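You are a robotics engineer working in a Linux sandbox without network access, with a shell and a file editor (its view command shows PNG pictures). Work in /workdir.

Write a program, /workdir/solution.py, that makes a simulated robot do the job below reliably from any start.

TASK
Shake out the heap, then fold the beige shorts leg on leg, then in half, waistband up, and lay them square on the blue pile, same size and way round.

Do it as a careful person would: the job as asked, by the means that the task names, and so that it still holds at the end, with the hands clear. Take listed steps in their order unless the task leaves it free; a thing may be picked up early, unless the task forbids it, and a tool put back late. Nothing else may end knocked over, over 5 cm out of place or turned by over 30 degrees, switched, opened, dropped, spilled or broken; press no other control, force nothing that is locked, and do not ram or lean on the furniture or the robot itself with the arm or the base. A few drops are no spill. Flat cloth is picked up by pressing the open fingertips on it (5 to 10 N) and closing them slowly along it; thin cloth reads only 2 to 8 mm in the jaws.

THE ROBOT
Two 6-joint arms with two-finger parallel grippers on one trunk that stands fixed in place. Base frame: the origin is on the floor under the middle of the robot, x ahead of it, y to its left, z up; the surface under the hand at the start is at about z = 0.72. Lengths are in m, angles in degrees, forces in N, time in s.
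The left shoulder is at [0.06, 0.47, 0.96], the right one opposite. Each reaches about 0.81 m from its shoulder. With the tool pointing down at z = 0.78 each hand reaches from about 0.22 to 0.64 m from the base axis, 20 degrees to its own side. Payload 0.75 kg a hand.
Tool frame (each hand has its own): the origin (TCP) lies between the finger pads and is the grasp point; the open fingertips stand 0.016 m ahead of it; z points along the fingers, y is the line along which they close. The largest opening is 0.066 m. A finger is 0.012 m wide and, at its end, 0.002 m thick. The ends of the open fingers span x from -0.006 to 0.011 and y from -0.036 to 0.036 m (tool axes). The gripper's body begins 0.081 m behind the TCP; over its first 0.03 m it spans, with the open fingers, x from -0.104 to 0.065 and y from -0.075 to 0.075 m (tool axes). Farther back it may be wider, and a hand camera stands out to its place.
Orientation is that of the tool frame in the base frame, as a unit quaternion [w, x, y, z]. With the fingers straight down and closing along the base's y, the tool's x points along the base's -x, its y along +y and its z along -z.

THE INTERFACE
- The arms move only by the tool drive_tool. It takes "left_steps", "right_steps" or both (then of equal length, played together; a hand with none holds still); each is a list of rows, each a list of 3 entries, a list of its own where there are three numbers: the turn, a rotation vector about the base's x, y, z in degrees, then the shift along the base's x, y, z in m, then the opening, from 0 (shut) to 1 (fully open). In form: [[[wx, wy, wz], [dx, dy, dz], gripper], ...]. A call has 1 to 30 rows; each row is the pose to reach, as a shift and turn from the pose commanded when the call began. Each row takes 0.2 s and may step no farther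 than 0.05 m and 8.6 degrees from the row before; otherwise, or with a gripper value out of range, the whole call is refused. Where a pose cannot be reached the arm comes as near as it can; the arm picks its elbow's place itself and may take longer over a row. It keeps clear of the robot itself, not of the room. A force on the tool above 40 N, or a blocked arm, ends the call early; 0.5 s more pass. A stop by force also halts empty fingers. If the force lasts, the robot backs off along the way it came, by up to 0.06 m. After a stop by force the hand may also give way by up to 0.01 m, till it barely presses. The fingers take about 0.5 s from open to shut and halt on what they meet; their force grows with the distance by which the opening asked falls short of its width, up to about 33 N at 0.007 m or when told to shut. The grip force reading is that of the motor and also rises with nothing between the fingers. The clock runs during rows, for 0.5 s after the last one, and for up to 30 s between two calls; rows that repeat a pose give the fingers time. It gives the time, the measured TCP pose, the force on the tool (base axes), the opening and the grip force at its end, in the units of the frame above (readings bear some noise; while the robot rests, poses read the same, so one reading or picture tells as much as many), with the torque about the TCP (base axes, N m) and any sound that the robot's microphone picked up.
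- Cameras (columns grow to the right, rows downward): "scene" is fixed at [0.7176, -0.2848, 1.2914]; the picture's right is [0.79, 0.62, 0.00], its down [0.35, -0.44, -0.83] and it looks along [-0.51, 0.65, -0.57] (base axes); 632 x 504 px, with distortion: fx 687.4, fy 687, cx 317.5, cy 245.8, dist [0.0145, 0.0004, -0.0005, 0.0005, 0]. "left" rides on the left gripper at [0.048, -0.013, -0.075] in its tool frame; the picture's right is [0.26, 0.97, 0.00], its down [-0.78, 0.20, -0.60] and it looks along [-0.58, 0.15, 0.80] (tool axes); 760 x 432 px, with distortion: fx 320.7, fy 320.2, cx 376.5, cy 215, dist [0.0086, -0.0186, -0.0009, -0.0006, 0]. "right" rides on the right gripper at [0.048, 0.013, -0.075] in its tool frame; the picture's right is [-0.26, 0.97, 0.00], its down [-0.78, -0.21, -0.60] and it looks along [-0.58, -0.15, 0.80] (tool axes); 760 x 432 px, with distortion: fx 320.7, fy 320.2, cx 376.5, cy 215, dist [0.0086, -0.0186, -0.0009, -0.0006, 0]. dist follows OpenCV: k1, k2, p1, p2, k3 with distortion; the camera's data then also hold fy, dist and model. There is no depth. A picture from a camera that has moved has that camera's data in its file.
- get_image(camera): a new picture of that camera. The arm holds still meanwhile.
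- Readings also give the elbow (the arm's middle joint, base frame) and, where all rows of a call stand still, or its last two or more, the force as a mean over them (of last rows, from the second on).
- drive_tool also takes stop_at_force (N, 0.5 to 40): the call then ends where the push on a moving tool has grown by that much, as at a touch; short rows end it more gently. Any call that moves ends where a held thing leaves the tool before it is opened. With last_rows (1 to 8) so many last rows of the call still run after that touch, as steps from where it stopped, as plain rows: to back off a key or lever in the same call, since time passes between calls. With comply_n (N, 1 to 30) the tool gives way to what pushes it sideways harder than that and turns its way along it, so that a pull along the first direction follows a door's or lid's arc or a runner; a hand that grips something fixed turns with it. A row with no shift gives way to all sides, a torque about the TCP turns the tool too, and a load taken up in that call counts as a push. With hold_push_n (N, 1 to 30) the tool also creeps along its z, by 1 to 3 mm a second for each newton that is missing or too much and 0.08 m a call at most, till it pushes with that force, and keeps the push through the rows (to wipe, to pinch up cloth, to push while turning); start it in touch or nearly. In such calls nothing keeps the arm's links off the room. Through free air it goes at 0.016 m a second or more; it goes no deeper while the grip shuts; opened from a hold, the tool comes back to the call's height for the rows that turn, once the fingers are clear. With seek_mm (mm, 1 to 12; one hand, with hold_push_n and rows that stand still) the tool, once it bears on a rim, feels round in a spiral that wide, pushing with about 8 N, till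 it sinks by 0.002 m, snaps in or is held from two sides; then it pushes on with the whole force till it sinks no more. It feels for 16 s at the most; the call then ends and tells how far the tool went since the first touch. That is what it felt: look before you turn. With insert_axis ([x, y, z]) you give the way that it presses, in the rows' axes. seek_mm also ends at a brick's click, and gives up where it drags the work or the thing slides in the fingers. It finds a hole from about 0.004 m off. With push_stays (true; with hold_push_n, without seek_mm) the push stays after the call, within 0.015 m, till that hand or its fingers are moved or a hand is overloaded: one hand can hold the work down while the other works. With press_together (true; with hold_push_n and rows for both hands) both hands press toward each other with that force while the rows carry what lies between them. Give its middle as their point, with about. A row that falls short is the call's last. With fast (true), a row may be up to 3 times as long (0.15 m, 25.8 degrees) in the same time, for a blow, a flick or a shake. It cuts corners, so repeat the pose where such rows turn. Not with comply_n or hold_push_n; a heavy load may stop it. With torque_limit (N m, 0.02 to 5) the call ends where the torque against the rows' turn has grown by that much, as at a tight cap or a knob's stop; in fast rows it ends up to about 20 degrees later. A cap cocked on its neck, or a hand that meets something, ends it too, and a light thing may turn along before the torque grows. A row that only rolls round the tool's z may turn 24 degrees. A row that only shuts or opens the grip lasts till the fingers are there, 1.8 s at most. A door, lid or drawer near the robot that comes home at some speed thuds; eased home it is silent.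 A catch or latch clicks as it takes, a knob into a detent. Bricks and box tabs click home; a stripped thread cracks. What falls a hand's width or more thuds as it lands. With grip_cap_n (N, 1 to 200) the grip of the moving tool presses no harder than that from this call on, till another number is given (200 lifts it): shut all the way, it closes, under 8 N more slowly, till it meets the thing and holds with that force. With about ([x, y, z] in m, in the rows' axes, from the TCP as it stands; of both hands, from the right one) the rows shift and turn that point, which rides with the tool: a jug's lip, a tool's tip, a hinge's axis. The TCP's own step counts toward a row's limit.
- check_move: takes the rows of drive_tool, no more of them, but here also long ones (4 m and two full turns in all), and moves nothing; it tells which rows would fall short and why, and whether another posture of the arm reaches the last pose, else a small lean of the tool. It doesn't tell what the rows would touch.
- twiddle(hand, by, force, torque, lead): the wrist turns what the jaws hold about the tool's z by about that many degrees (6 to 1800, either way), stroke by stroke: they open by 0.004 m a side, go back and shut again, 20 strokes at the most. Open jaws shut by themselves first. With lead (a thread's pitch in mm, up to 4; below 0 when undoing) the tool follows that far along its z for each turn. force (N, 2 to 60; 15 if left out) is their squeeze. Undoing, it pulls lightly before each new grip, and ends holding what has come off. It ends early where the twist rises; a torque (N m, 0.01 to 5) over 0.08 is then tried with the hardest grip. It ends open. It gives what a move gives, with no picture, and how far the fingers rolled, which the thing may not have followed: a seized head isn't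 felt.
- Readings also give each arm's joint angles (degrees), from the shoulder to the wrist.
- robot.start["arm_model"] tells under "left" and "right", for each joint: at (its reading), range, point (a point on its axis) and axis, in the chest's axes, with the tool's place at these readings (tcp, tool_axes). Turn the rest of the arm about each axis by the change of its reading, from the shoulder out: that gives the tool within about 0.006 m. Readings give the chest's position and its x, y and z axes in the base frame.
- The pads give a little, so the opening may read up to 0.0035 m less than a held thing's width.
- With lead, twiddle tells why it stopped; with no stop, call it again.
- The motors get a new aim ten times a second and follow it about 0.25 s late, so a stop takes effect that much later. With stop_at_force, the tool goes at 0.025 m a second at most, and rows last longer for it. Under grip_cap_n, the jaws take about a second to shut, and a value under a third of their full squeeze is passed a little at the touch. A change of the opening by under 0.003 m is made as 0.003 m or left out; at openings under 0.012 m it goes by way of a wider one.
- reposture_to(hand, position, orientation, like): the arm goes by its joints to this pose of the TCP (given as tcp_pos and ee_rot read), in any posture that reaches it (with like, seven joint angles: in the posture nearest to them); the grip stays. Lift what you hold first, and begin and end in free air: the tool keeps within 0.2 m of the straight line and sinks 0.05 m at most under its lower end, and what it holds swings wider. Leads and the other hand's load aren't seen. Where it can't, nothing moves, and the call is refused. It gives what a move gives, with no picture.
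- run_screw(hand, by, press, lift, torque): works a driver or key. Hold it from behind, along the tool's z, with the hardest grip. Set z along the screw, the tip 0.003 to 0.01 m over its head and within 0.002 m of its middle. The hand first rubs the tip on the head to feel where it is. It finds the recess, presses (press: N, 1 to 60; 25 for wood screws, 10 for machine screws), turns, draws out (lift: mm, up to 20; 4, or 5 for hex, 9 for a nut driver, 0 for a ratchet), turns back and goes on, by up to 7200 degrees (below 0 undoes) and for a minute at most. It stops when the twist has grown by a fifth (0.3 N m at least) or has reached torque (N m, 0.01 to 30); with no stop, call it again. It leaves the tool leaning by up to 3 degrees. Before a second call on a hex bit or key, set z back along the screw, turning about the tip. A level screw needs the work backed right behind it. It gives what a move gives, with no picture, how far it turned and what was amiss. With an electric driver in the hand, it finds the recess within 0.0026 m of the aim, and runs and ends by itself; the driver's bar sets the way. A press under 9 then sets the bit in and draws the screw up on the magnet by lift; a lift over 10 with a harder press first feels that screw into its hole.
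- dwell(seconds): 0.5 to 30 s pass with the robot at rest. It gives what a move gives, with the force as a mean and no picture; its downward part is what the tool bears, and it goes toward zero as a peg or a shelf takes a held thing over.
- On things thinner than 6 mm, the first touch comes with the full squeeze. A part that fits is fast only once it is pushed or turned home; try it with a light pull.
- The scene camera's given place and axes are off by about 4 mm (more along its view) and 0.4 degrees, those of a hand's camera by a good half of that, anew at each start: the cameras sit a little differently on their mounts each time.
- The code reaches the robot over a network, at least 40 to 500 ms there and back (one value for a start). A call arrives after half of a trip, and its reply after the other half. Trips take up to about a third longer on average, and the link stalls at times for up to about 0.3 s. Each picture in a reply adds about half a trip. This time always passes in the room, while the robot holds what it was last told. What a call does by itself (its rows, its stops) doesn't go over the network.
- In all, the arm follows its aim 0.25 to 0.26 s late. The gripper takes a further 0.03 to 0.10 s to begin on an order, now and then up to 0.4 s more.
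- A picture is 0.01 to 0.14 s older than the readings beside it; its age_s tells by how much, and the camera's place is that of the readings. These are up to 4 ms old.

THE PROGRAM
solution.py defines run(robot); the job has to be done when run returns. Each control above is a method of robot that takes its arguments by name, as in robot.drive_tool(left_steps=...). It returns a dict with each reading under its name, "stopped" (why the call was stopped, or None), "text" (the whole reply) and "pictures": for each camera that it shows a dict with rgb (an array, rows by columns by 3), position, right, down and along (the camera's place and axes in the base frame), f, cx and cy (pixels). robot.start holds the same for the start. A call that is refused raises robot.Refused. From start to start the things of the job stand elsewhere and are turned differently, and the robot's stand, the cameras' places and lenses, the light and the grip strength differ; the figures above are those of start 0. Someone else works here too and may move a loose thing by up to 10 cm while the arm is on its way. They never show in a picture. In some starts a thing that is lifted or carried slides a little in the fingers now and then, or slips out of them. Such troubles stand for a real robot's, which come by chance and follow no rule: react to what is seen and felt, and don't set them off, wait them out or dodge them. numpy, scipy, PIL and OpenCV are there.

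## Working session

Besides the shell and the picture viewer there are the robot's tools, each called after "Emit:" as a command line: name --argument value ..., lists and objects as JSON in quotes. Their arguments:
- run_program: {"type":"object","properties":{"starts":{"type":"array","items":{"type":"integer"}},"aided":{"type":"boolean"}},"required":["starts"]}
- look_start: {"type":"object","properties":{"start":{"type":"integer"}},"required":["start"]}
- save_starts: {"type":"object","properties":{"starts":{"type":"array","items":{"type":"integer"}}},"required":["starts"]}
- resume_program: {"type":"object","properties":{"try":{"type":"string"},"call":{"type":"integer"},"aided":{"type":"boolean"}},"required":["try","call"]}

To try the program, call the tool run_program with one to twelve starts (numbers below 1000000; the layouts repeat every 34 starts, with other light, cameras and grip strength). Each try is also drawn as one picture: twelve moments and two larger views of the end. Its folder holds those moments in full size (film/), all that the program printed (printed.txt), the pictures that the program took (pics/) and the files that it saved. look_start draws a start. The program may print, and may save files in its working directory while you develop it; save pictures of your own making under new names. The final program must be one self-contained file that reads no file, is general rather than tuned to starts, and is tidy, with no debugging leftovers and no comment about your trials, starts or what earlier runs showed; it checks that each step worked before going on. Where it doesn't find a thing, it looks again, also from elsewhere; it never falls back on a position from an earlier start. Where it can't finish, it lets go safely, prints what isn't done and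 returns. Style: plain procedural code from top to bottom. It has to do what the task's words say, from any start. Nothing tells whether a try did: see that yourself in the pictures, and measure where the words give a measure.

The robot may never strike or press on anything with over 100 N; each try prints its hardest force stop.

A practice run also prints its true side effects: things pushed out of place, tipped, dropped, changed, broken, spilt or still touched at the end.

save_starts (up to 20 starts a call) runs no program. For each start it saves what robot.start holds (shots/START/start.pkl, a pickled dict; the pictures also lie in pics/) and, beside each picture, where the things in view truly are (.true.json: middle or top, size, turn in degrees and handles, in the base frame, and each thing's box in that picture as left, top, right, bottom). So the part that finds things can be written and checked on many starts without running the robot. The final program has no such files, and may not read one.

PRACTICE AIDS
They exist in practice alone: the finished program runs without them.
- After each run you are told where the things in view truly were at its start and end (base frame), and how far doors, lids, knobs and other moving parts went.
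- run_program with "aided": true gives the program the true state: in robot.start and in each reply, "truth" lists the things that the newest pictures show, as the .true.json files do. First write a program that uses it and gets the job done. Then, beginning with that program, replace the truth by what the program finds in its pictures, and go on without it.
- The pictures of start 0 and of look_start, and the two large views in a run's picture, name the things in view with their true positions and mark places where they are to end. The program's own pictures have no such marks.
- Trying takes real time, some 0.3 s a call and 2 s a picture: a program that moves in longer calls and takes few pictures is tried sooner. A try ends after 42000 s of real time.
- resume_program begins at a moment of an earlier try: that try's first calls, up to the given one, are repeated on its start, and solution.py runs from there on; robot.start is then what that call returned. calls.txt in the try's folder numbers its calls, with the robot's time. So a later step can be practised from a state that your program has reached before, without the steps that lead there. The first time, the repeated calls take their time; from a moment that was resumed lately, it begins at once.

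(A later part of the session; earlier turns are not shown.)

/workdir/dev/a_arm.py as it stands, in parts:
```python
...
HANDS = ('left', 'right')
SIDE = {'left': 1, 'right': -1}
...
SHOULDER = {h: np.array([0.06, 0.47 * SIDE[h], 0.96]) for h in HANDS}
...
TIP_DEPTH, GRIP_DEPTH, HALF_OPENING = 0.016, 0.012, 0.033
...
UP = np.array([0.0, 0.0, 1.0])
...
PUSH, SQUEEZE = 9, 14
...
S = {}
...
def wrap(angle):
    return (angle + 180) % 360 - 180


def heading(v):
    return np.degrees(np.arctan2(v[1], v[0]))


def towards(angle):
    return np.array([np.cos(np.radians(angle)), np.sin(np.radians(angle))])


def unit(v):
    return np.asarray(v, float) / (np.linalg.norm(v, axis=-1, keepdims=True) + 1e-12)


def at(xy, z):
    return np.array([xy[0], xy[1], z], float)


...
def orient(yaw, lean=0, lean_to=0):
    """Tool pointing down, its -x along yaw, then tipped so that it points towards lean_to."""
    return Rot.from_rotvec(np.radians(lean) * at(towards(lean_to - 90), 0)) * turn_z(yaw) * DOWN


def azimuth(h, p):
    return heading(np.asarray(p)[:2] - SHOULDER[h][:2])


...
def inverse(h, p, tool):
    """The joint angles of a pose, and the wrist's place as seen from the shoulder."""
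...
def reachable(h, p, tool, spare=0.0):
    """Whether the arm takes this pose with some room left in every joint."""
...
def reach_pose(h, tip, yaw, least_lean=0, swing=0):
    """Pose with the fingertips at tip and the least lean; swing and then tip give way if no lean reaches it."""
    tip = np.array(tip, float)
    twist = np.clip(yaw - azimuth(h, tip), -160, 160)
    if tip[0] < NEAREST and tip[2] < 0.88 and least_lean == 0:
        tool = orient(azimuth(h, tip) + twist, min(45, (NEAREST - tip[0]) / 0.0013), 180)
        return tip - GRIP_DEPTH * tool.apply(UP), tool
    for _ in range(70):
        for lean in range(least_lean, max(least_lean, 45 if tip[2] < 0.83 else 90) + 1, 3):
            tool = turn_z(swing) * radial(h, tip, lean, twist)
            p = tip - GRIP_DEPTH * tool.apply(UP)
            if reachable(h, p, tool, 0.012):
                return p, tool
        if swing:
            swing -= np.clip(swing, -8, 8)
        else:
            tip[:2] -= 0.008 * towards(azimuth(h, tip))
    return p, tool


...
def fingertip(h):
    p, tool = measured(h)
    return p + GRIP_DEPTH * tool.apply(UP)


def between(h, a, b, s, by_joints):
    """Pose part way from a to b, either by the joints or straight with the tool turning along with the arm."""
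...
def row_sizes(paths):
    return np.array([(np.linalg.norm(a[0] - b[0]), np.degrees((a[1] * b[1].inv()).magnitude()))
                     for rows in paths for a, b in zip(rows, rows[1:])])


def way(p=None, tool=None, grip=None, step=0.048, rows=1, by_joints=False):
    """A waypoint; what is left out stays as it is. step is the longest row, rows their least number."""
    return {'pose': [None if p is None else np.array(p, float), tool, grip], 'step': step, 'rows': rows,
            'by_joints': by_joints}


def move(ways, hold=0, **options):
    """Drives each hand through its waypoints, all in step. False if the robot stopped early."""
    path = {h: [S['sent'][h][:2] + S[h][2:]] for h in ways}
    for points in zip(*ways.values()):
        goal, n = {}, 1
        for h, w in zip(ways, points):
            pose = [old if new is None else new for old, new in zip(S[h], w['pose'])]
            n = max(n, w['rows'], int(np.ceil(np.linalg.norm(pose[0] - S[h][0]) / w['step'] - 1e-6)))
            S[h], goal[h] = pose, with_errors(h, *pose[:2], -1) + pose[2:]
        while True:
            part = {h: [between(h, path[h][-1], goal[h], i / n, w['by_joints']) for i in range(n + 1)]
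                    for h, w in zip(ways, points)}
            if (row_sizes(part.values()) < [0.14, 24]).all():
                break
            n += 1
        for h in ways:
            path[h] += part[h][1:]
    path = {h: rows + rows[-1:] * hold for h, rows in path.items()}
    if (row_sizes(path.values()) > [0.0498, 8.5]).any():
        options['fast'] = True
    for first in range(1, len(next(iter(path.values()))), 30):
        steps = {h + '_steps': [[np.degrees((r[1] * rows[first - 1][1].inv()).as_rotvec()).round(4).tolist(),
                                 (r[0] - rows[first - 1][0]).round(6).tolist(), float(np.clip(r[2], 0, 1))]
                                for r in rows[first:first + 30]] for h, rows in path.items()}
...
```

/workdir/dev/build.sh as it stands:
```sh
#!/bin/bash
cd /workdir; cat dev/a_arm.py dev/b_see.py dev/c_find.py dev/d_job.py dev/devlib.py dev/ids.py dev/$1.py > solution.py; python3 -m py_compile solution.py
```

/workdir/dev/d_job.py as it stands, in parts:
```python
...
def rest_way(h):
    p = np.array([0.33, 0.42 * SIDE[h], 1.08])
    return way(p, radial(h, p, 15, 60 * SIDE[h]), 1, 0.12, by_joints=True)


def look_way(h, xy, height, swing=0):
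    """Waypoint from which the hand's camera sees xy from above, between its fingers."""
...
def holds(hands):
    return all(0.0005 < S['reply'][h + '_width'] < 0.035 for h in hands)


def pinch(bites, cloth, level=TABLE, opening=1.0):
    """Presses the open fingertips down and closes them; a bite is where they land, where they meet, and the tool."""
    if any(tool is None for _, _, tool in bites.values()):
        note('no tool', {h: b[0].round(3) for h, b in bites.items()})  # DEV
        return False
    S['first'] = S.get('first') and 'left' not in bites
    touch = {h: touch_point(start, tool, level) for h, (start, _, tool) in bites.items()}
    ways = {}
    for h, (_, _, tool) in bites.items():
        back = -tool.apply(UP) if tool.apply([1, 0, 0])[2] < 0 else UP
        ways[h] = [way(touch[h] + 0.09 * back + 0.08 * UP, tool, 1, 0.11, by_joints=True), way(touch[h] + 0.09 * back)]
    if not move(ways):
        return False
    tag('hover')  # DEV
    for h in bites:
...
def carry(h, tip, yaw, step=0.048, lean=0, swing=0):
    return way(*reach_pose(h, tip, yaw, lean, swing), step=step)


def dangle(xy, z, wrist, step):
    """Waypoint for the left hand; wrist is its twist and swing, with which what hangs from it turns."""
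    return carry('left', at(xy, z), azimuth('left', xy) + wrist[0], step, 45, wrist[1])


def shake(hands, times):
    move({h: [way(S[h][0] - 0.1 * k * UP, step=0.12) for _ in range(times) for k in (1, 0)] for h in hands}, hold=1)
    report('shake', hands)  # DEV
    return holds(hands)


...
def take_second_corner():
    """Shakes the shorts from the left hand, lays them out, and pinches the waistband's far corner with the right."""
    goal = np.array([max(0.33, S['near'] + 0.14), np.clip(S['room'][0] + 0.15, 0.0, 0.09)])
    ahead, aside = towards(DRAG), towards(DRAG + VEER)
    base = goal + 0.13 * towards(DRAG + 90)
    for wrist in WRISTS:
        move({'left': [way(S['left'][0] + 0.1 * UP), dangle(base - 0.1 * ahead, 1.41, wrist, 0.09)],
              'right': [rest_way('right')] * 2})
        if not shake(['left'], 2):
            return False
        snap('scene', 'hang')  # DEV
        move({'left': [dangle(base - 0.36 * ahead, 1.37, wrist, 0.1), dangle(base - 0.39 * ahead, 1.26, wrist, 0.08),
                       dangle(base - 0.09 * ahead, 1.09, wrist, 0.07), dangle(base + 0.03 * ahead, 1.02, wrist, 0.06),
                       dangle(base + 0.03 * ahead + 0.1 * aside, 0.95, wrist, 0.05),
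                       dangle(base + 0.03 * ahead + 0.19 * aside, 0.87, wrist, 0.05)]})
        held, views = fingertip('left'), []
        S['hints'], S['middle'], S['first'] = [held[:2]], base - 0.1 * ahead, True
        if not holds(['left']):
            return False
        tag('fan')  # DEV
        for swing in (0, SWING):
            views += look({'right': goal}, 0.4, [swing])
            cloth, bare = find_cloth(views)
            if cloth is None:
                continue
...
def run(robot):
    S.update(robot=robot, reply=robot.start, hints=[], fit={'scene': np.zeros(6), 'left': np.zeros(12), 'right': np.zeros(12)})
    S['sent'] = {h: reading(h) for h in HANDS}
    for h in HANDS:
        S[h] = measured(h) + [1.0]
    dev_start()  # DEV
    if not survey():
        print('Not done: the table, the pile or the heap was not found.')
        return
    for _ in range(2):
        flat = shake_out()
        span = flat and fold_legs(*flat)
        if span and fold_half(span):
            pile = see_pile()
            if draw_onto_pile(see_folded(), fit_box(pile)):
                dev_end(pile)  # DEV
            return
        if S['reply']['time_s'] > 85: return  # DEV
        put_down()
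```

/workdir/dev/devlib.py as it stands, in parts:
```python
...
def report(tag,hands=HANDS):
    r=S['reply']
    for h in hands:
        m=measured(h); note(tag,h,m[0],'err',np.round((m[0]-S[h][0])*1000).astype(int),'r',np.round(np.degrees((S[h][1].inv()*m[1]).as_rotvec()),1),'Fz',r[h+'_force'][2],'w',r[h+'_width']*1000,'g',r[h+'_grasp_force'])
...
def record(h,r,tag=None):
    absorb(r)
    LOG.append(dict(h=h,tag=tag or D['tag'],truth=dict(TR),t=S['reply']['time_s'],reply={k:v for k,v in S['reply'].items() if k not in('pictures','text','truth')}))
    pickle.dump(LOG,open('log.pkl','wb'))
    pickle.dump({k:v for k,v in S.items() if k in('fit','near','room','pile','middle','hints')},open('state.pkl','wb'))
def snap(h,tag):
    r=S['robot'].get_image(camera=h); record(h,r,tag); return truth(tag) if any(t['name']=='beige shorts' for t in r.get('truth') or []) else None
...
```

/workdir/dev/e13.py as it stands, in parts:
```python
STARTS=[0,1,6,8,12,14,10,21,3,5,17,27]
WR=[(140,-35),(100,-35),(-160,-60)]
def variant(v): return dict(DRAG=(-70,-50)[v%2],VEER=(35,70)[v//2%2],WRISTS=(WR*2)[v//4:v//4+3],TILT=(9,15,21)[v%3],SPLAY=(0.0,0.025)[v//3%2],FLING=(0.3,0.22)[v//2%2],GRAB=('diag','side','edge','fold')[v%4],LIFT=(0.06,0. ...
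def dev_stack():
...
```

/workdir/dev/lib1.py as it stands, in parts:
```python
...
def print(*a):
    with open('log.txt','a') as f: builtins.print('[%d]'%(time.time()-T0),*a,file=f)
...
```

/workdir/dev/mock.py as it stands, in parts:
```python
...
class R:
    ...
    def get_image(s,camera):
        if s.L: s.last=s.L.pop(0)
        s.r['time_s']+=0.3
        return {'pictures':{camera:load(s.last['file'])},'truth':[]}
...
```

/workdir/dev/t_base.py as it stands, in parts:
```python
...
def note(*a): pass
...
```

```bash
cd /workdir/dev; python3 - <<'E'
import re
s=open('d_job.py').read()
s=s.replace("""    return carry('left', at(xy, z), azimuth('left', xy) + wrist[0], step, 45, wrist[1])
""","""    return way(*reach_pose('left', at(xy, z), azimuth('left', xy) + wrist[0], 45, wrist[1]), step=step, by_joints=True)
""")
s=s.replace("""    for wrist in WRISTS:
        move({'left': [way(S['left'][0] + 0.1 * UP),""","""    for wrist in WRISTS:
        if wrist[0] == 'air':  # DEV
            if dev_air(wrist[1:]): return True  # DEV
            continue  # DEV
        move({'left': [way(at(S['left'][0], max(S['left'][0][2], 0.9))),""")
s=s.replace("""        snap('scene', 'hang')  # DEV
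        move({'left': [dangle(base - 0.36""","""        dev_hang()  # DEV
        move({'left': [dangle(base - 0.36""")
open('d_job.py','w').write(s)
s=open('e13.py').read()
s=s.replace("WR=[(140,-35),(100,-35),(-160,-60)]","WR=[(125,-35),(95,-35),(70,-10)]; AIR=[('air',160,-35),('air',130,-30)]")
s=s.replace("WRISTS=(WR*2)[v//4:v//4+3]","WRISTS=[AIR[v%2],WR[v%3],AIR[1-v%2]] if v>=6 else [WR[v%3],AIR[v%2],WR[(v+1)%3]]")
s+='''
def hang_note(t,name):
    if not t: return None
    c=np.array(t['own_corners']); d=c-fingertip('left'); note(name,'W2az',round(heading(c[2]-c[3])),'H1',round(heading(c[0]-c[3])),'H2',round(heading(c[1]-c[3])),'W2',d[2]); return c
def quiet(h,name):
    r=S['robot'].get_image(camera=h); record(h,r,name)
    return hang_note(next((t for t in r.get('truth') or [] if t['name']=='beige shorts'),None),name)
def dev_hang():
    quiet('scene','hang'); move({'left':[way()]},hold=1); quiet('scene','hang2')
def side_pose(tip,az,pitches=(0,10,20,30,40),offs=(0,),back=0.1):
    for off in offs:
        for pitch in pitches:
            for flip in (180,0):
                tool=orient(az+off+180+flip,90-pitch,az+off+180); z=tool.apply(UP); p=tip-GRIP_DEPTH*z
                if reachable('right',p,tool,0.012) and reachable('right',p-back*z,tool,0.012): return p,tool,z
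def dev_air(wrist):
    xy=np.array([0.36,0.1])
    move({'left':[way(at(S['left'][0],max(S['left'][0][2],0.9))),dangle(xy,1.42,wrist,0.09)],'right':[rest_way('right')]*2})
    if not shake(['left'],2): return False
    quiet('scene','hang')
    for az,z in ((-85,1.42),(-140,1.42),(-110,1.35)):
        pose=side_pose(at(xy+0.24*towards(az),z-0.22),az,(5,15,25),(0,-10,10,-20,20),0)
        move({'right':[way(*pose[:2],1,0.12,by_joints=True)],'left':[dangle(xy,z,wrist,0.04)]},hold=1); quiet('right','side')
    move({'right':[look_way('right',xy+0.2*towards(-115),0.6)]},hold=1); c=quiet('right','above')
    for attempt in range(3):
        if c is None: c=np.array([at(xy,1.),at(xy,.8),at(xy+0.1*towards(-130),1.02),at(xy,1.33)])
        if c[3][2]<1.2: return False
        az=heading(c[2]-c[3])+12; tip=c[2]+0.018*unit(c[3]-c[2])-at(0.025*towards(az),0)+at(0.008*towards(az+90),0)
        pose=side_pose(tip,az,offs=(0,10,-10,20,-20,30,-30,45))
        if pose is None:
            turn=wrap(-125-az); wrist=(float(np.clip(wrist[0]+turn,-160,160)),float(np.clip(wrist[1]+wrist[0]+turn-np.clip(wrist[0]+turn,-160,160),-50,50))); note('turn',turn,wrist)
            move({'left':[dangle(xy,1.4,wrist,0.02),way(rows=4),dangle(xy,1.35,wrist,0.04)]},hold=2); c=quiet('right','above'); continue
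        p,tool,z=pose; note('air',az,p,z)
        move({'right':[way(p-0.14*z+0.03*UP,tool,1,0.1,by_joints=True),way(p-0.1*z)]},hold=1); c2=quiet('right','pre')
        if c2 is not None: p=p+c2[2]-c[2]
        move({'right':[way(p,step=0.03)]}); quiet('right','in')
        move({'right':[way(grip=0,rows=3)]},hold=2,grip_cap_n=SQUEEZE); report('airshut',['right'])
        if holds(HANDS):
            move({'right':[way(p-0.08*z+0.04*UP)]}); quiet('right','got'); S['first']=True
            if holds(HANDS):
                move({'left':[way(*reach_pose('left',[0.38,0.22,1.2],-90 if wrist[0]<60 else 90,42),step=0.06,by_joints=True)],'right':[way(*reach_pose('right',[0.36,-0.07,1.15],90,42),step=0.06,by_joints=True)]}); quiet('scene','two')
                return holds(HANDS)
        move({'right':[way(grip=1,rows=2),way(p-0.12*z)]},grip_cap_n=200); c=quiet('right','pre')
    return False
'''
open('e13.py','w').write(s)
E
grep -n "facing" d_job.py
```

```text
172:    facing = {'left': 1 if S['reply']['left_joint angles'][6] < -60 and S['first'] else -1, 'right': 1}
176:            ways[h].append(carry(h, middle + SIDE[h] * half, yaw + 90 * facing[h], step, lean))
```

```bash
cd /workdir/dev; python3 - <<'E'
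s=open('d_job.py').read()
s=s.replace("""    S['first'] = S.get('first') and 'left' not in bites
""","""    S['facing'].update({h: -90 * SIDE[h] for h in bites})
""")
s=s.replace("""    facing = {'left': 1 if S['reply']['left_joint angles'][6] < -60 and S['first'] else -1, 'right': 1}
""","")
s=s.replace("yaw + 90 * facing[h]","yaw + S['facing'][h]")
s=s.replace("S['hints'], S['middle'], S['first'] = [held[:2]], base - 0.1 * ahead, True","S['hints'], S['middle'], S['facing']['left'] = [held[:2]], base - 0.1 * ahead, 270")
s=s.replace("hints=[], fit=","hints=[], facing={}, fit=")
open('d_job.py','w').write(s)
s=open('e13.py').read()
s=s.replace("S['first']=True","S['facing']={'left':270 if wrist[0]>45 else -90,'right':90 if tool.apply([-1,0,0])[2]>0 else 270 if inverse('right',p,tool)[0][5]+inverse('right',p,tool)[0][3]>0 else -90}")
s=s.replace("-90 if wrist[0]<60 else 90,42","S['facing']['left'],42").replace("[0.36,-0.07,1.15],90,42","[0.36,-0.07,1.15],S['facing']['right'],42")
open('e13.py','w').write(s)
s=open('a_arm.py').read()
s=s.replace("""        while True:
            part = {h: [between(h, path[h][-1], goal[h], i / n, w['by_joints']) for i in range(n + 1)]
                    for h, w in zip(ways, points)}
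            if (row_sizes(part.values()) < [0.14, 24]).all():
                break
            n += 1
""","""        for count in range(n, n + 60):
            part = {h: [between(h, path[h][-1], goal[h], i / count, w['by_joints'] or count > n + 20)
                        for i in range(count + 1)] for h, w in zip(ways, points)}
            if (row_sizes(part.values()) < [0.14, 24]).all():
                break
""")
open('a_arm.py','w').write(s)
E
./build.sh e13; cd ..; timeout 500 python3 dev/mock.py 0 1 10 21 2>&1 | head -40 | cut -c1-200
```

```text
   compute 2.0 heap
0 t 113.9 hover unreach right [0.543 0.045 0.77 ] [ 47.08686592  68.9180311   36.21699668  -1.45107594  39.80709552
 -42.02404224]
0 time 150 x
   compute 1.9 heap
1 t 34.2 hover unreach left [0.17  0.466 1.553] [ -23.44997105  -19.48446652   82.44922254  -11.66599299 -100.96442602
   54.63242104]
1 t 119.0 hover unreach right [0.531 0.058 0.765] [ 47.49724863  70.01586616  35.05994434   4.09104769  39.6870024
 -42.89771889]
1 time 153 x
   compute 2.0 heap
10 time 148 x
   compute 2.0 heap
21 t 112.9 hover unreach right [0.51  0.066 0.746] [ 50.60191831  69.29846938  40.35693504  -3.82977888  34.96251341
 -43.03262511]
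21 time 150 x
```

```bash
cd /workdir/dev; cat > /tmp/t.py <<'E'
import sys; sys.path.insert(0,'/workdir/dev')
from t_base import *
S['fit']={'left':np.zeros(12),'right':np.zeros(12)}
for DRAG,VEER in((-70,35),(-50,70)):
  for goal in(np.array([.33,0.]),np.array([.33,.09])):
    ahead, aside = towards(DRAG), towards(DRAG + VEER); base = goal + 0.13 * towards(DRAG + 90); print(DRAG,goal)
    for xy,z in((base-.1*ahead,1.41),(base - 0.36 * ahead, 1.37),(base - 0.39 * ahead, 1.26),(base - 0.09 * ahead, 1.09),(base + 0.03 * ahead, 1.02),(base + 0.03 * ahead + 0.19 * aside, 0.87)):
        for least in (45,30):
            p,t=reach_pose('left',at(xy,z),azimuth('left',xy)+95,least,-35); print('   ',at(xy,z) if least==45 else '',p,inverse('left',p,t)[0].round(),end=' ')
        print()
E
python3 /tmp/t.py
```

```text
-70 [0.33 0.  ]
    [0.42 0.14 1.41] [0.42 0.15 1.41] [-22.   8.  45. -63.  68. -50.]      [0.42 0.15 1.41] [-22.   8.  45. -63.  68. -50.] 
    [0.33 0.38 1.37] [0.32 0.39 1.38] [ 12. -10.  45. -47. 112. -61.]      [0.32 0.39 1.38] [ 12. -10.  45. -47. 112. -61.] 
    [0.32 0.41 1.26] [0.31 0.42 1.27] [ 18. -28.  87. -41.  97. -43.]      [0.31 0.42 1.27] [  6. -21.  73. -25. 107. -53.] 
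    [0.42 0.13 1.09] [0.42 0.14 1.1 ] [-30.   5.  88. -38.  60. -36.]      [0.42 0.13 1.1 ] [-35.  11.  73. -21.  74. -50.] 
    [0.46 0.02 1.02] [0.46 0.02 1.03] [-38.  28.  68. -37.  56. -36.]      [0.46 0.02 1.03] [-42.  36.  47. -20.  75. -52.] 
    [ 0.62 -0.09  0.87] [ 0.6  -0.08  0.87] [-45.  66.  46.  -0. -10. -95.]      [ 0.6  -0.08  0.87] [-45.  66.  46.  -0. -10. -95.] 
-70 [0.33 0.09]
    [0.42 0.23 1.41] [0.41 0.24 1.41] [-10.   2.  44. -57.  80. -56.]      [0.41 0.24 1.41] [-10.   2.  44. -57.  80. -56.] 
    [0.33 0.47 1.37] [0.32 0.48 1.38] [ 31.  -9.  41. -46. 116. -62.]      [0.32 0.48 1.38] [ 31.  -9.  41. -46. 116. -62.] 
    [0.32 0.5  1.26] [0.31 0.5  1.27] [ 39. -29.  87. -41.  98. -43.]      [0.31 0.5  1.27] [ 26. -21.  74. -25. 107. -53.] 
    [0.42 0.22 1.09] [0.42 0.23 1.1 ] [-20.  -6. 100. -39.  59. -32.]      [0.42 0.22 1.1 ] [-25.  -0.  88. -22.  72. -47.] 
    [0.46 0.11 1.02] [0.46 0.11 1.03] [-31.  15.  87. -41.  51. -29.]      [0.46 0.11 1.03] [-35.  20.  73. -22.  65. -47.] 
    [ 0.62 -0.    0.87] [0.62 0.01 0.87] [-29.  64.  46. -84.  44.   5.]      [0.62 0.01 0.87] [-29.  64.  46. -84.  44.   5.] 
-50 [0.33 0.  ]
    [0.37 0.16 1.41] [0.36 0.17 1.41] [-22.   3.  43. -57.  80. -56.]      [0.36 0.17 1.41] [-22.   3.  43. -57.  80. -56.] 
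    [0.2  0.36 1.37] [0.05 0.48 1.37] [ 141.  -24.   92.    0. -158.   85.]      [0.05 0.48 1.37] [ 141.  -24.   92.    0. -158.   85.] 
    [0.18 0.38 1.26] [0.05 0.47 1.26] [ 144.  -29.  117.    0. -178.   85.]      [0.18 0.39 1.27] [  6. -39.  84. -32. 119. -46.] 
    [0.37 0.15 1.09] [0.37 0.16 1.1 ] [-31.  -5.  99. -39.  59. -32.]      [0.37 0.16 1.1 ] [-36.   1.  87. -22.  72. -47.] 
    [0.45 0.06 1.02] [0.45 0.07 1.03] [-35.  19.  81. -40.  52. -32.]      [0.45 0.07 1.03] [-39.  25.  65. -21.  68. -48.] 
    [0.63 0.13 0.87] [0.62 0.13 0.88] [-22.  48.  60. -44.  45. -26.]      [0.62 0.13 0.88] [-25.  53.  45. -25.  58. -44.] 
-50 [0.33 0.09]
    [0.37 0.25 1.41] [0.36 0.26 1.41] [ -8.  -3.  46. -56.  89. -58.]      [0.36 0.26 1.41] [ -8.  -3.  46. -56.  89. -58.] 
    [0.2  0.45 1.37] [0.07 0.47 1.37] [  -9.  -25.   93.    0. -158.   85.]      [0.07 0.47 1.37] [  -9.  -25.   93.    0. -158.   85.] 
    [0.18 0.47 1.26] [0.05 0.47 1.26] [-179.  -29.  118.    0. -178.   85.]      [0.05 0.47 1.26] [-179.  -29.  118.    0. -178.   85.] 
    [0.37 0.24 1.09] [0.37 0.25 1.1 ] [-18. -15. 110. -40.  61. -30.]      [0.37 0.25 1.1 ] [-25. -10.  99. -23.  71. -45.] 
    [0.45 0.15 1.02] [0.45 0.16 1.03] [-27.   8.  97. -43.  50. -26.]      [0.45 0.16 1.03] [-31.  12.  85. -23.  62. -45.] 
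    [0.63 0.22 0.87] [0.62 0.22 0.88] [-14.  40.  77. -50.  40. -17.]      [0.62 0.22 0.88] [-18.  44.  62. -24.  53. -42.] 
```

```bash
cd /workdir/dev; python3 - <<'E'
s=open('a_arm.py').read()
s=s.replace("            tip[:2] -= 0.008 * towards(azimuth(h, tip))\n","            tip[:2] -= 0.008 * towards(azimuth(h, tip)) * np.sign(np.linalg.norm(tip[:2] - SHOULDER[h][:2]) - 0.35)\n")
open('a_arm.py','w').write(s)
E
sed -i 's/DRAG=(-70,-50)/DRAG=(-75,-58)/' e13.py; ./build.sh e13; cd ..; timeout 500 python3 dev/mock.py 1 8 3 27 2>&1 | head -30 | cut -c1-200; grep -n "def ok" -A6 dev/lib0.py
```

```text
   compute 1.8 heap
1 t 115.1 hover unreach right [0.531 0.058 0.765] [ 47.49734193  70.01571907  35.06039611   4.09024715  39.6867528
 -42.89702202]
1 time 149 x
   compute 1.7 heap
8 time 151 x
   compute 1.7 heap
3 time 150 x
   compute 1.7 heap
27 time 151 x
74:def ok(h,p,R):
75-    q=ik(h,p,R)
76-    return q is not None and -100<q[1]<68 and q[2]<170 and -100<q[4]<122 and abs(q[5])<172
```

Emit:
run_program --starts '[0,1,6,8,12,14,10,21,3,5,17,27]' --aided true

```text
start 0: the program ran to its end; ended at 128 s after 113 calls; force stops 1, the hardest at 40 N; side effects: shorts is still touched; picture: runs/017_start0/film.png
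truly, at the start (base frame, m): beige shorts middle [0.449, 0.131, 0.753], its own corners (two of the hem, then the upper outer ends) [[0.403, 0.141, 0.721], [0.412, 0.012, 0.721], [0.517, 0.013, 0.726], [0.542, 0.161, 0.722]], the middle of its top edge [0.469, 0.055, 0.721], 18% lying open; folded blue shorts middle [0.417, 0.541, 0.752], turned -74.0 degrees; folded blue shorts middle [0.42, 0.548, 0.736], turned -77.0 degrees; pile board middle [0.419, 0.547, 0.724], turned -76.0 degrees; work basket middle [0.552, -0.249, 0.765], turned -9.0 degrees
truly, at the end (base frame, m): beige shorts middle [0.466, 0.182, 0.747], its own corners (two of the hem, then the upper outer ends) [[0.622, -0.087, 0.797], [0.275, 0.388, 0.729], [0.316, 0.34, 0.748], [0.494, 0.229, 0.743]], the middle of its top edge [0.366, 0.275, 0.751], 45% lying open; work basket middle [0.552, -0.249, 0.765], turned -9.0 degrees

start 1: the program crashed; ended at 116 s after 78 calls; force stops 4, the hardest at 56 N; side effects: none; picture: runs/017_start1/film.png
truly, at the start (base frame, m): beige shorts middle [0.411, 0.089, 0.753], its own corners (two of the hem, then the upper outer ends) [[0.457, 0.079, 0.721], [0.448, 0.209, 0.721], [0.343, 0.207, 0.726], [0.318, 0.059, 0.722]], the middle of its top edge [0.391, 0.165, 0.721], 18% lying open; folded blue shorts middle [0.401, 0.532, 0.752], turned -90.0 degrees; work basket middle [0.597, -0.237, 0.765], turned -16.0 degrees; folded blue shorts middle [0.407, 0.538, 0.736], turned -93.0 degrees; pile board middle [0.405, 0.537, 0.724], turned -92.0 degrees
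truly, at the end (base frame, m): beige shorts middle [0.402, 0.047, 0.741], its own corners (two of the hem, then the upper outer ends) [[0.429, -0.113, 0.722], [0.377, -0.035, 0.721], [0.539, -0.01, 0.731], [0.543, 0.038, 0.726]], the middle of its top edge [0.48, 0.162, 0.725], 28% lying open; work basket middle [0.597, -0.237, 0.765], turned -16.0 degrees; pile board middle [0.405, 0.537, 0.724], turned -92.0 degrees; folded blue shorts middle [0.401, 0.532, 0.752], turned -90.0 degrees; folded blue shorts middle [0.407, 0.538, 0.736], turned -93.0 degrees
Traceback (most recent call last):
  File "solution.py", line 992, in run
    pile = see_pile()
  File "solution.py", line 949, in see_pile
    note('pile', fit_box(pile), TR.get('folded blue shorts'))  # DEV
                 ~~~~~~~^^^^^^
  File "solution.py", line 430, in fit_box
    centre, size, yaw = cv2.minAreaRect(np.float32(outline(mask)))
                                                   ~~~~~~~^^^^^^
  File "solution.py", line 424, in outline
    lines = cv2.findContours(np.uint8(mask), cv2.RETR_EXTERNAL, cv2.CHAIN_APPROX_NONE)[0]
                             ~~~~~~~~^^^^^^
TypeError: int() argument must be a string, a bytes-like object or a real number, not 'NoneType'

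start 6: the program ran to its end; ended at 107 s after 64 calls; force stops 0; side effects: none; picture: runs/017_start6/film.png
truly, at the start (base frame, m): beige shorts middle [0.411, 0.189, 0.753], its own corners (two of the hem, then the upper outer ends) [[0.457, 0.179, 0.721], [0.448, 0.309, 0.721], [0.343, 0.307, 0.726], [0.318, 0.159, 0.722]], the middle of its top edge [0.391, 0.265, 0.721], 18% lying open; work basket middle [0.573, -0.131, 0.765], turned -9.0 degrees; folded blue shorts middle [0.401, 0.631, 0.752], turned -74.0 degrees; pile board middle [0.403, 0.637, 0.724], turned -75.0 degrees; folded blue shorts middle [0.404, 0.638, 0.736], turned -76.0 degrees
truly, at the end (base frame, m): beige shorts middle [0.393, 0.128, 0.745], its own corners (two of the hem, then the upper outer ends) [[0.451, 0.226, 0.722], [0.329, 0.096, 0.721], [0.4, 0.072, 0.777], [0.481, 0.248, 0.788]], the middle of its top edge [0.502, 0.119, 0.724], 25% lying open

start 8: the program ran to its end; ended at 176 s after 122 calls; force stops 2, the hardest at 40 N; side effects: none; picture: runs/017_start8/film.png
truly, at the start (base frame, m): beige shorts middle [0.449, 0.081, 0.753], its own corners (two of the hem, then the upper outer ends) [[0.403, 0.091, 0.721], [0.412, -0.039, 0.721], [0.517, -0.037, 0.726], [0.542, 0.111, 0.722]], the middle of its top edge [0.469, 0.005, 0.721], 18% lying open; folded blue shorts middle [0.391, 0.533, 0.752], turned -85.0 degrees; folded blue shorts middle [0.396, 0.54, 0.736], turned -88.0 degrees; pile board middle [0.394, 0.539, 0.724], turned -87.0 degrees; work basket middle [0.58, -0.293, 0.765], turned 5.0 degrees
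truly, at the end (base frame, m): beige shorts middle [0.388, 0.561, 0.773], its own corners (two of the hem, then the upper outer ends) [[0.477, 0.486, 0.773], [0.45, 0.419, 0.762], [0.521, 0.536, 0.793], [0.552, 0.571, 0.756]], the middle of its top edge [0.497, 0.684, 0.77], 29% lying open; work basket middle [0.58, -0.293, 0.765], turned 5.0 degrees

start 12: the program ran to its end; ended at 93 s after 83 calls; force stops 1, the hardest at 40 N; side effects: none; picture: runs/017_start12/film.png
truly, at the start (base frame, m): beige shorts middle [0.449, 0.031, 0.753], its own corners (two of the hem, then the upper outer ends) [[0.403, 0.041, 0.721], [0.412, -0.088, 0.721], [0.517, -0.087, 0.726], [0.542, 0.061, 0.722]], the middle of its top edge [0.469, -0.045, 0.721], 18% lying open; folded blue shorts middle [0.403, 0.417, 0.752], turned -100.0 degrees; work basket middle [0.649, -0.315, 0.765], turned -17.0 degrees; folded blue shorts middle [0.41, 0.422, 0.736], turned -103.0 degrees; pile board middle [0.408, 0.421, 0.724], turned -101.0 degrees
truly, at the end (base frame, m): beige shorts middle [0.392, 0.103, 0.745], its own corners (two of the hem, then the upper outer ends) [[0.38, 0.221, 0.721], [0.34, 0.043, 0.721], [0.448, -0.028, 0.784], [0.453, 0.098, 0.739]], the middle of its top edge [0.523, 0.095, 0.722], 26% lying open

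start 14: the program ran to its end; ended at 101 s after 77 calls; force stops 1, the hardest at 40 N; side effects: shorts is still touched; picture: runs/017_start14/film.png
truly, at the start (base frame, m): beige shorts middle [0.461, 0.089, 0.753], its own corners (two of the hem, then the upper outer ends) [[0.507, 0.079, 0.721], [0.498, 0.209, 0.721], [0.393, 0.207, 0.726], [0.368, 0.059, 0.722]], the middle of its top edge [0.441, 0.165, 0.721], 18% lying open; folded blue shorts middle [0.412, 0.513, 0.752], turned -83.0 degrees; folded blue shorts middle [0.416, 0.519, 0.736], turned -86.0 degrees; pile board middle [0.415, 0.518, 0.724], turned -84.0 degrees
truly, at the end (base frame, m): beige shorts middle [0.393, 0.173, 0.744], its own corners (two of the hem, then the upper outer ends) [[0.365, 0.279, 0.721], [0.163, 0.273, 0.595], [0.335, 0.094, 0.739], [0.587, -0.006, 0.855]], the middle of its top edge [0.473, 0.06, 0.723], 35% lying open; work basket middle [0.661, -0.248, 0.765], turned 10.0 degrees

start 10: the program ran to its end; ended at 97 s after 78 calls; force stops 1, the hardest at 50 N; side effects: shorts is still touched; picture: runs/017_start10/film.png
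truly, at the start (base frame, m): beige shorts middle [0.461, 0.039, 0.753], its own corners (two of the hem, then the upper outer ends) [[0.507, 0.029, 0.721], [0.498, 0.159, 0.721], [0.393, 0.157, 0.726], [0.368, 0.009, 0.722]], the middle of its top edge [0.441, 0.115, 0.721], 18% lying open; work basket middle [0.59, -0.285, 0.765], turned -9.0 degrees; folded blue shorts middle [0.421, 0.46, 0.752], turned -89.0 degrees
truly, at the end (base frame, m): beige shorts middle [0.572, 0.166, 0.754], its own corners (two of the hem, then the upper outer ends) [[0.572, 0.273, 0.722], [0.385, 0.37, 0.762], [0.528, 0.062, 0.751], [0.701, 0.05, 0.859]], the middle of its top edge [0.659, 0.02, 0.722], 32% lying open; work basket middle [0.59, -0.285, 0.765], turned -9.0 degrees

start 21: the program ran to its end; ended at 147 s after 84 calls; force stops 0; side effects: none; picture: runs/017_start21/film.png
truly, at the start (base frame, m): beige shorts middle [0.399, 0.181, 0.753], its own corners (two of the hem, then the upper outer ends) [[0.353, 0.191, 0.721], [0.362, 0.062, 0.721], [0.467, 0.063, 0.726], [0.492, 0.211, 0.722]], the middle of its top edge [0.419, 0.105, 0.721], 18% lying open; work basket middle [0.529, -0.188, 0.765], turned 8.0 degrees; folded blue shorts middle [0.408, 0.644, 0.752], turned -92.0 degrees; folded blue shorts middle [0.414, 0.649, 0.736], turned -95.0 degrees; pile board middle [0.412, 0.649, 0.724], turned -94.0 degrees
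truly, at the end (base frame, m): beige shorts middle [0.457, 0.131, 0.733], its own corners (two of the hem, then the upper outer ends) [[0.475, 0.408, 0.723], [0.55, -0.003, 0.721], [0.276, 0.046, 0.721], [0.259, 0.073, 0.734]], the middle of its top edge [0.299, 0.158, 0.726], 47% lying open; work basket middle [0.529, -0.188, 0.765], turned 8.0 degrees

start 3: the program ran to its end; ended at 174 s after 145 calls; force stops 0; side effects: shorts is still touched; picture: runs/017_start3/film.png
truly, at the start (base frame, m): beige shorts middle [0.449, -0.019, 0.753], its own corners (two of the hem, then the upper outer ends) [[0.403, -0.009, 0.721], [0.412, -0.139, 0.721], [0.517, -0.137, 0.726], [0.542, 0.011, 0.722]], the middle of its top edge [0.469, -0.095, 0.721], 18% lying open; work basket middle [0.638, -0.421, 0.765], turned -3.0 degrees; folded blue shorts middle [0.458, 0.425, 0.752], turned -75.0 degrees
truly, at the end (base frame, m): beige shorts middle [0.367, 0.091, 1.113], its own corners (two of the hem, then the upper outer ends) [[0.39, 0.18, 0.967], [0.337, 0.082, 0.782], [0.302, 0.116, 1.112], [0.355, 0.103, 1.427]], the middle of its top edge [0.31, 0.073, 1.261], 11% lying open

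start 5: the program ran to its end; ended at 114 s after 98 calls; force stops 0; side effects: shorts is still touched; picture: runs/017_start5/film.png
truly, at the start (base frame, m): beige shorts middle [0.449, -0.019, 0.753], its own corners (two of the hem, then the upper outer ends) [[0.403, -0.009, 0.721], [0.412, -0.139, 0.721], [0.517, -0.137, 0.726], [0.542, 0.011, 0.722]], the middle of its top edge [0.469, -0.095, 0.721], 18% lying open; folded blue shorts middle [0.441, 0.371, 0.752], turned -110.0 degrees; pile board middle [0.447, 0.375, 0.724], turned -111.0 degrees; folded blue shorts middle [0.449, 0.375, 0.736], turned -112.0 degrees
truly, at the end (base frame, m): beige shorts middle [0.376, 0.091, 1.087], its own corners (two of the hem, then the upper outer ends) [[0.301, 0.119, 0.783], [0.419, 0.014, 0.932], [0.364, 0.104, 1.374], [0.501, 0.093, 1.126]], the middle of its top edge [0.423, 0.074, 1.308], 12% lying open

start 17: the program ran to its end; ended at 233 s after 157 calls; force stops 1, the hardest at 52 N; side effects: none; picture: runs/017_start17/film.png
truly, at the start (base frame, m): beige shorts middle [0.461, -0.061, 0.753], its own corners (two of the hem, then the upper outer ends) [[0.507, -0.071, 0.721], [0.498, 0.059, 0.721], [0.393, 0.057, 0.726], [0.368, -0.091, 0.722]], the middle of its top edge [0.441, 0.015, 0.721], 18% lying open; folded blue shorts middle [0.387, 0.389, 0.752], turned -101.0 degrees; folded blue shorts middle [0.393, 0.394, 0.736], turned -103.0 degrees; pile board middle [0.392, 0.394, 0.724], turned -102.0 degrees
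truly, at the end (base frame, m): beige shorts middle [0.397, 0.442, 0.768], its own corners (two of the hem, then the upper outer ends) [[0.309, 0.241, 0.768], [0.346, 0.246, 0.761], [0.562, 0.444, 0.769], [0.57, 0.431, 0.742]], the middle of its top edge [0.529, 0.561, 0.726], 31% lying open

start 27: the program ran to its end; ended at 119 s after 101 calls; force stops 0; side effects: shorts is still touched; picture: runs/017_start27/film.png
truly, at the start (base frame, m): beige shorts middle [0.411, 0.039, 0.753], its own corners (two of the hem, then the upper outer ends) [[0.457, 0.029, 0.721], [0.448, 0.159, 0.721], [0.343, 0.157, 0.726], [0.318, 0.009, 0.722]], the middle of its top edge [0.391, 0.115, 0.721], 18% lying open; work basket middle [0.56, -0.316, 0.765], turned 7.0 degrees
truly, at the end (base frame, m): beige shorts middle [0.375, 0.081, 1.093], its own corners (two of the hem, then the upper outer ends) [[0.333, 0.004, 0.966], [0.348, 0.168, 0.762], [0.303, 0.113, 1.084], [0.353, 0.072, 1.412]], the middle of its top edge [0.304, 0.075, 1.22], 12% lying open
```

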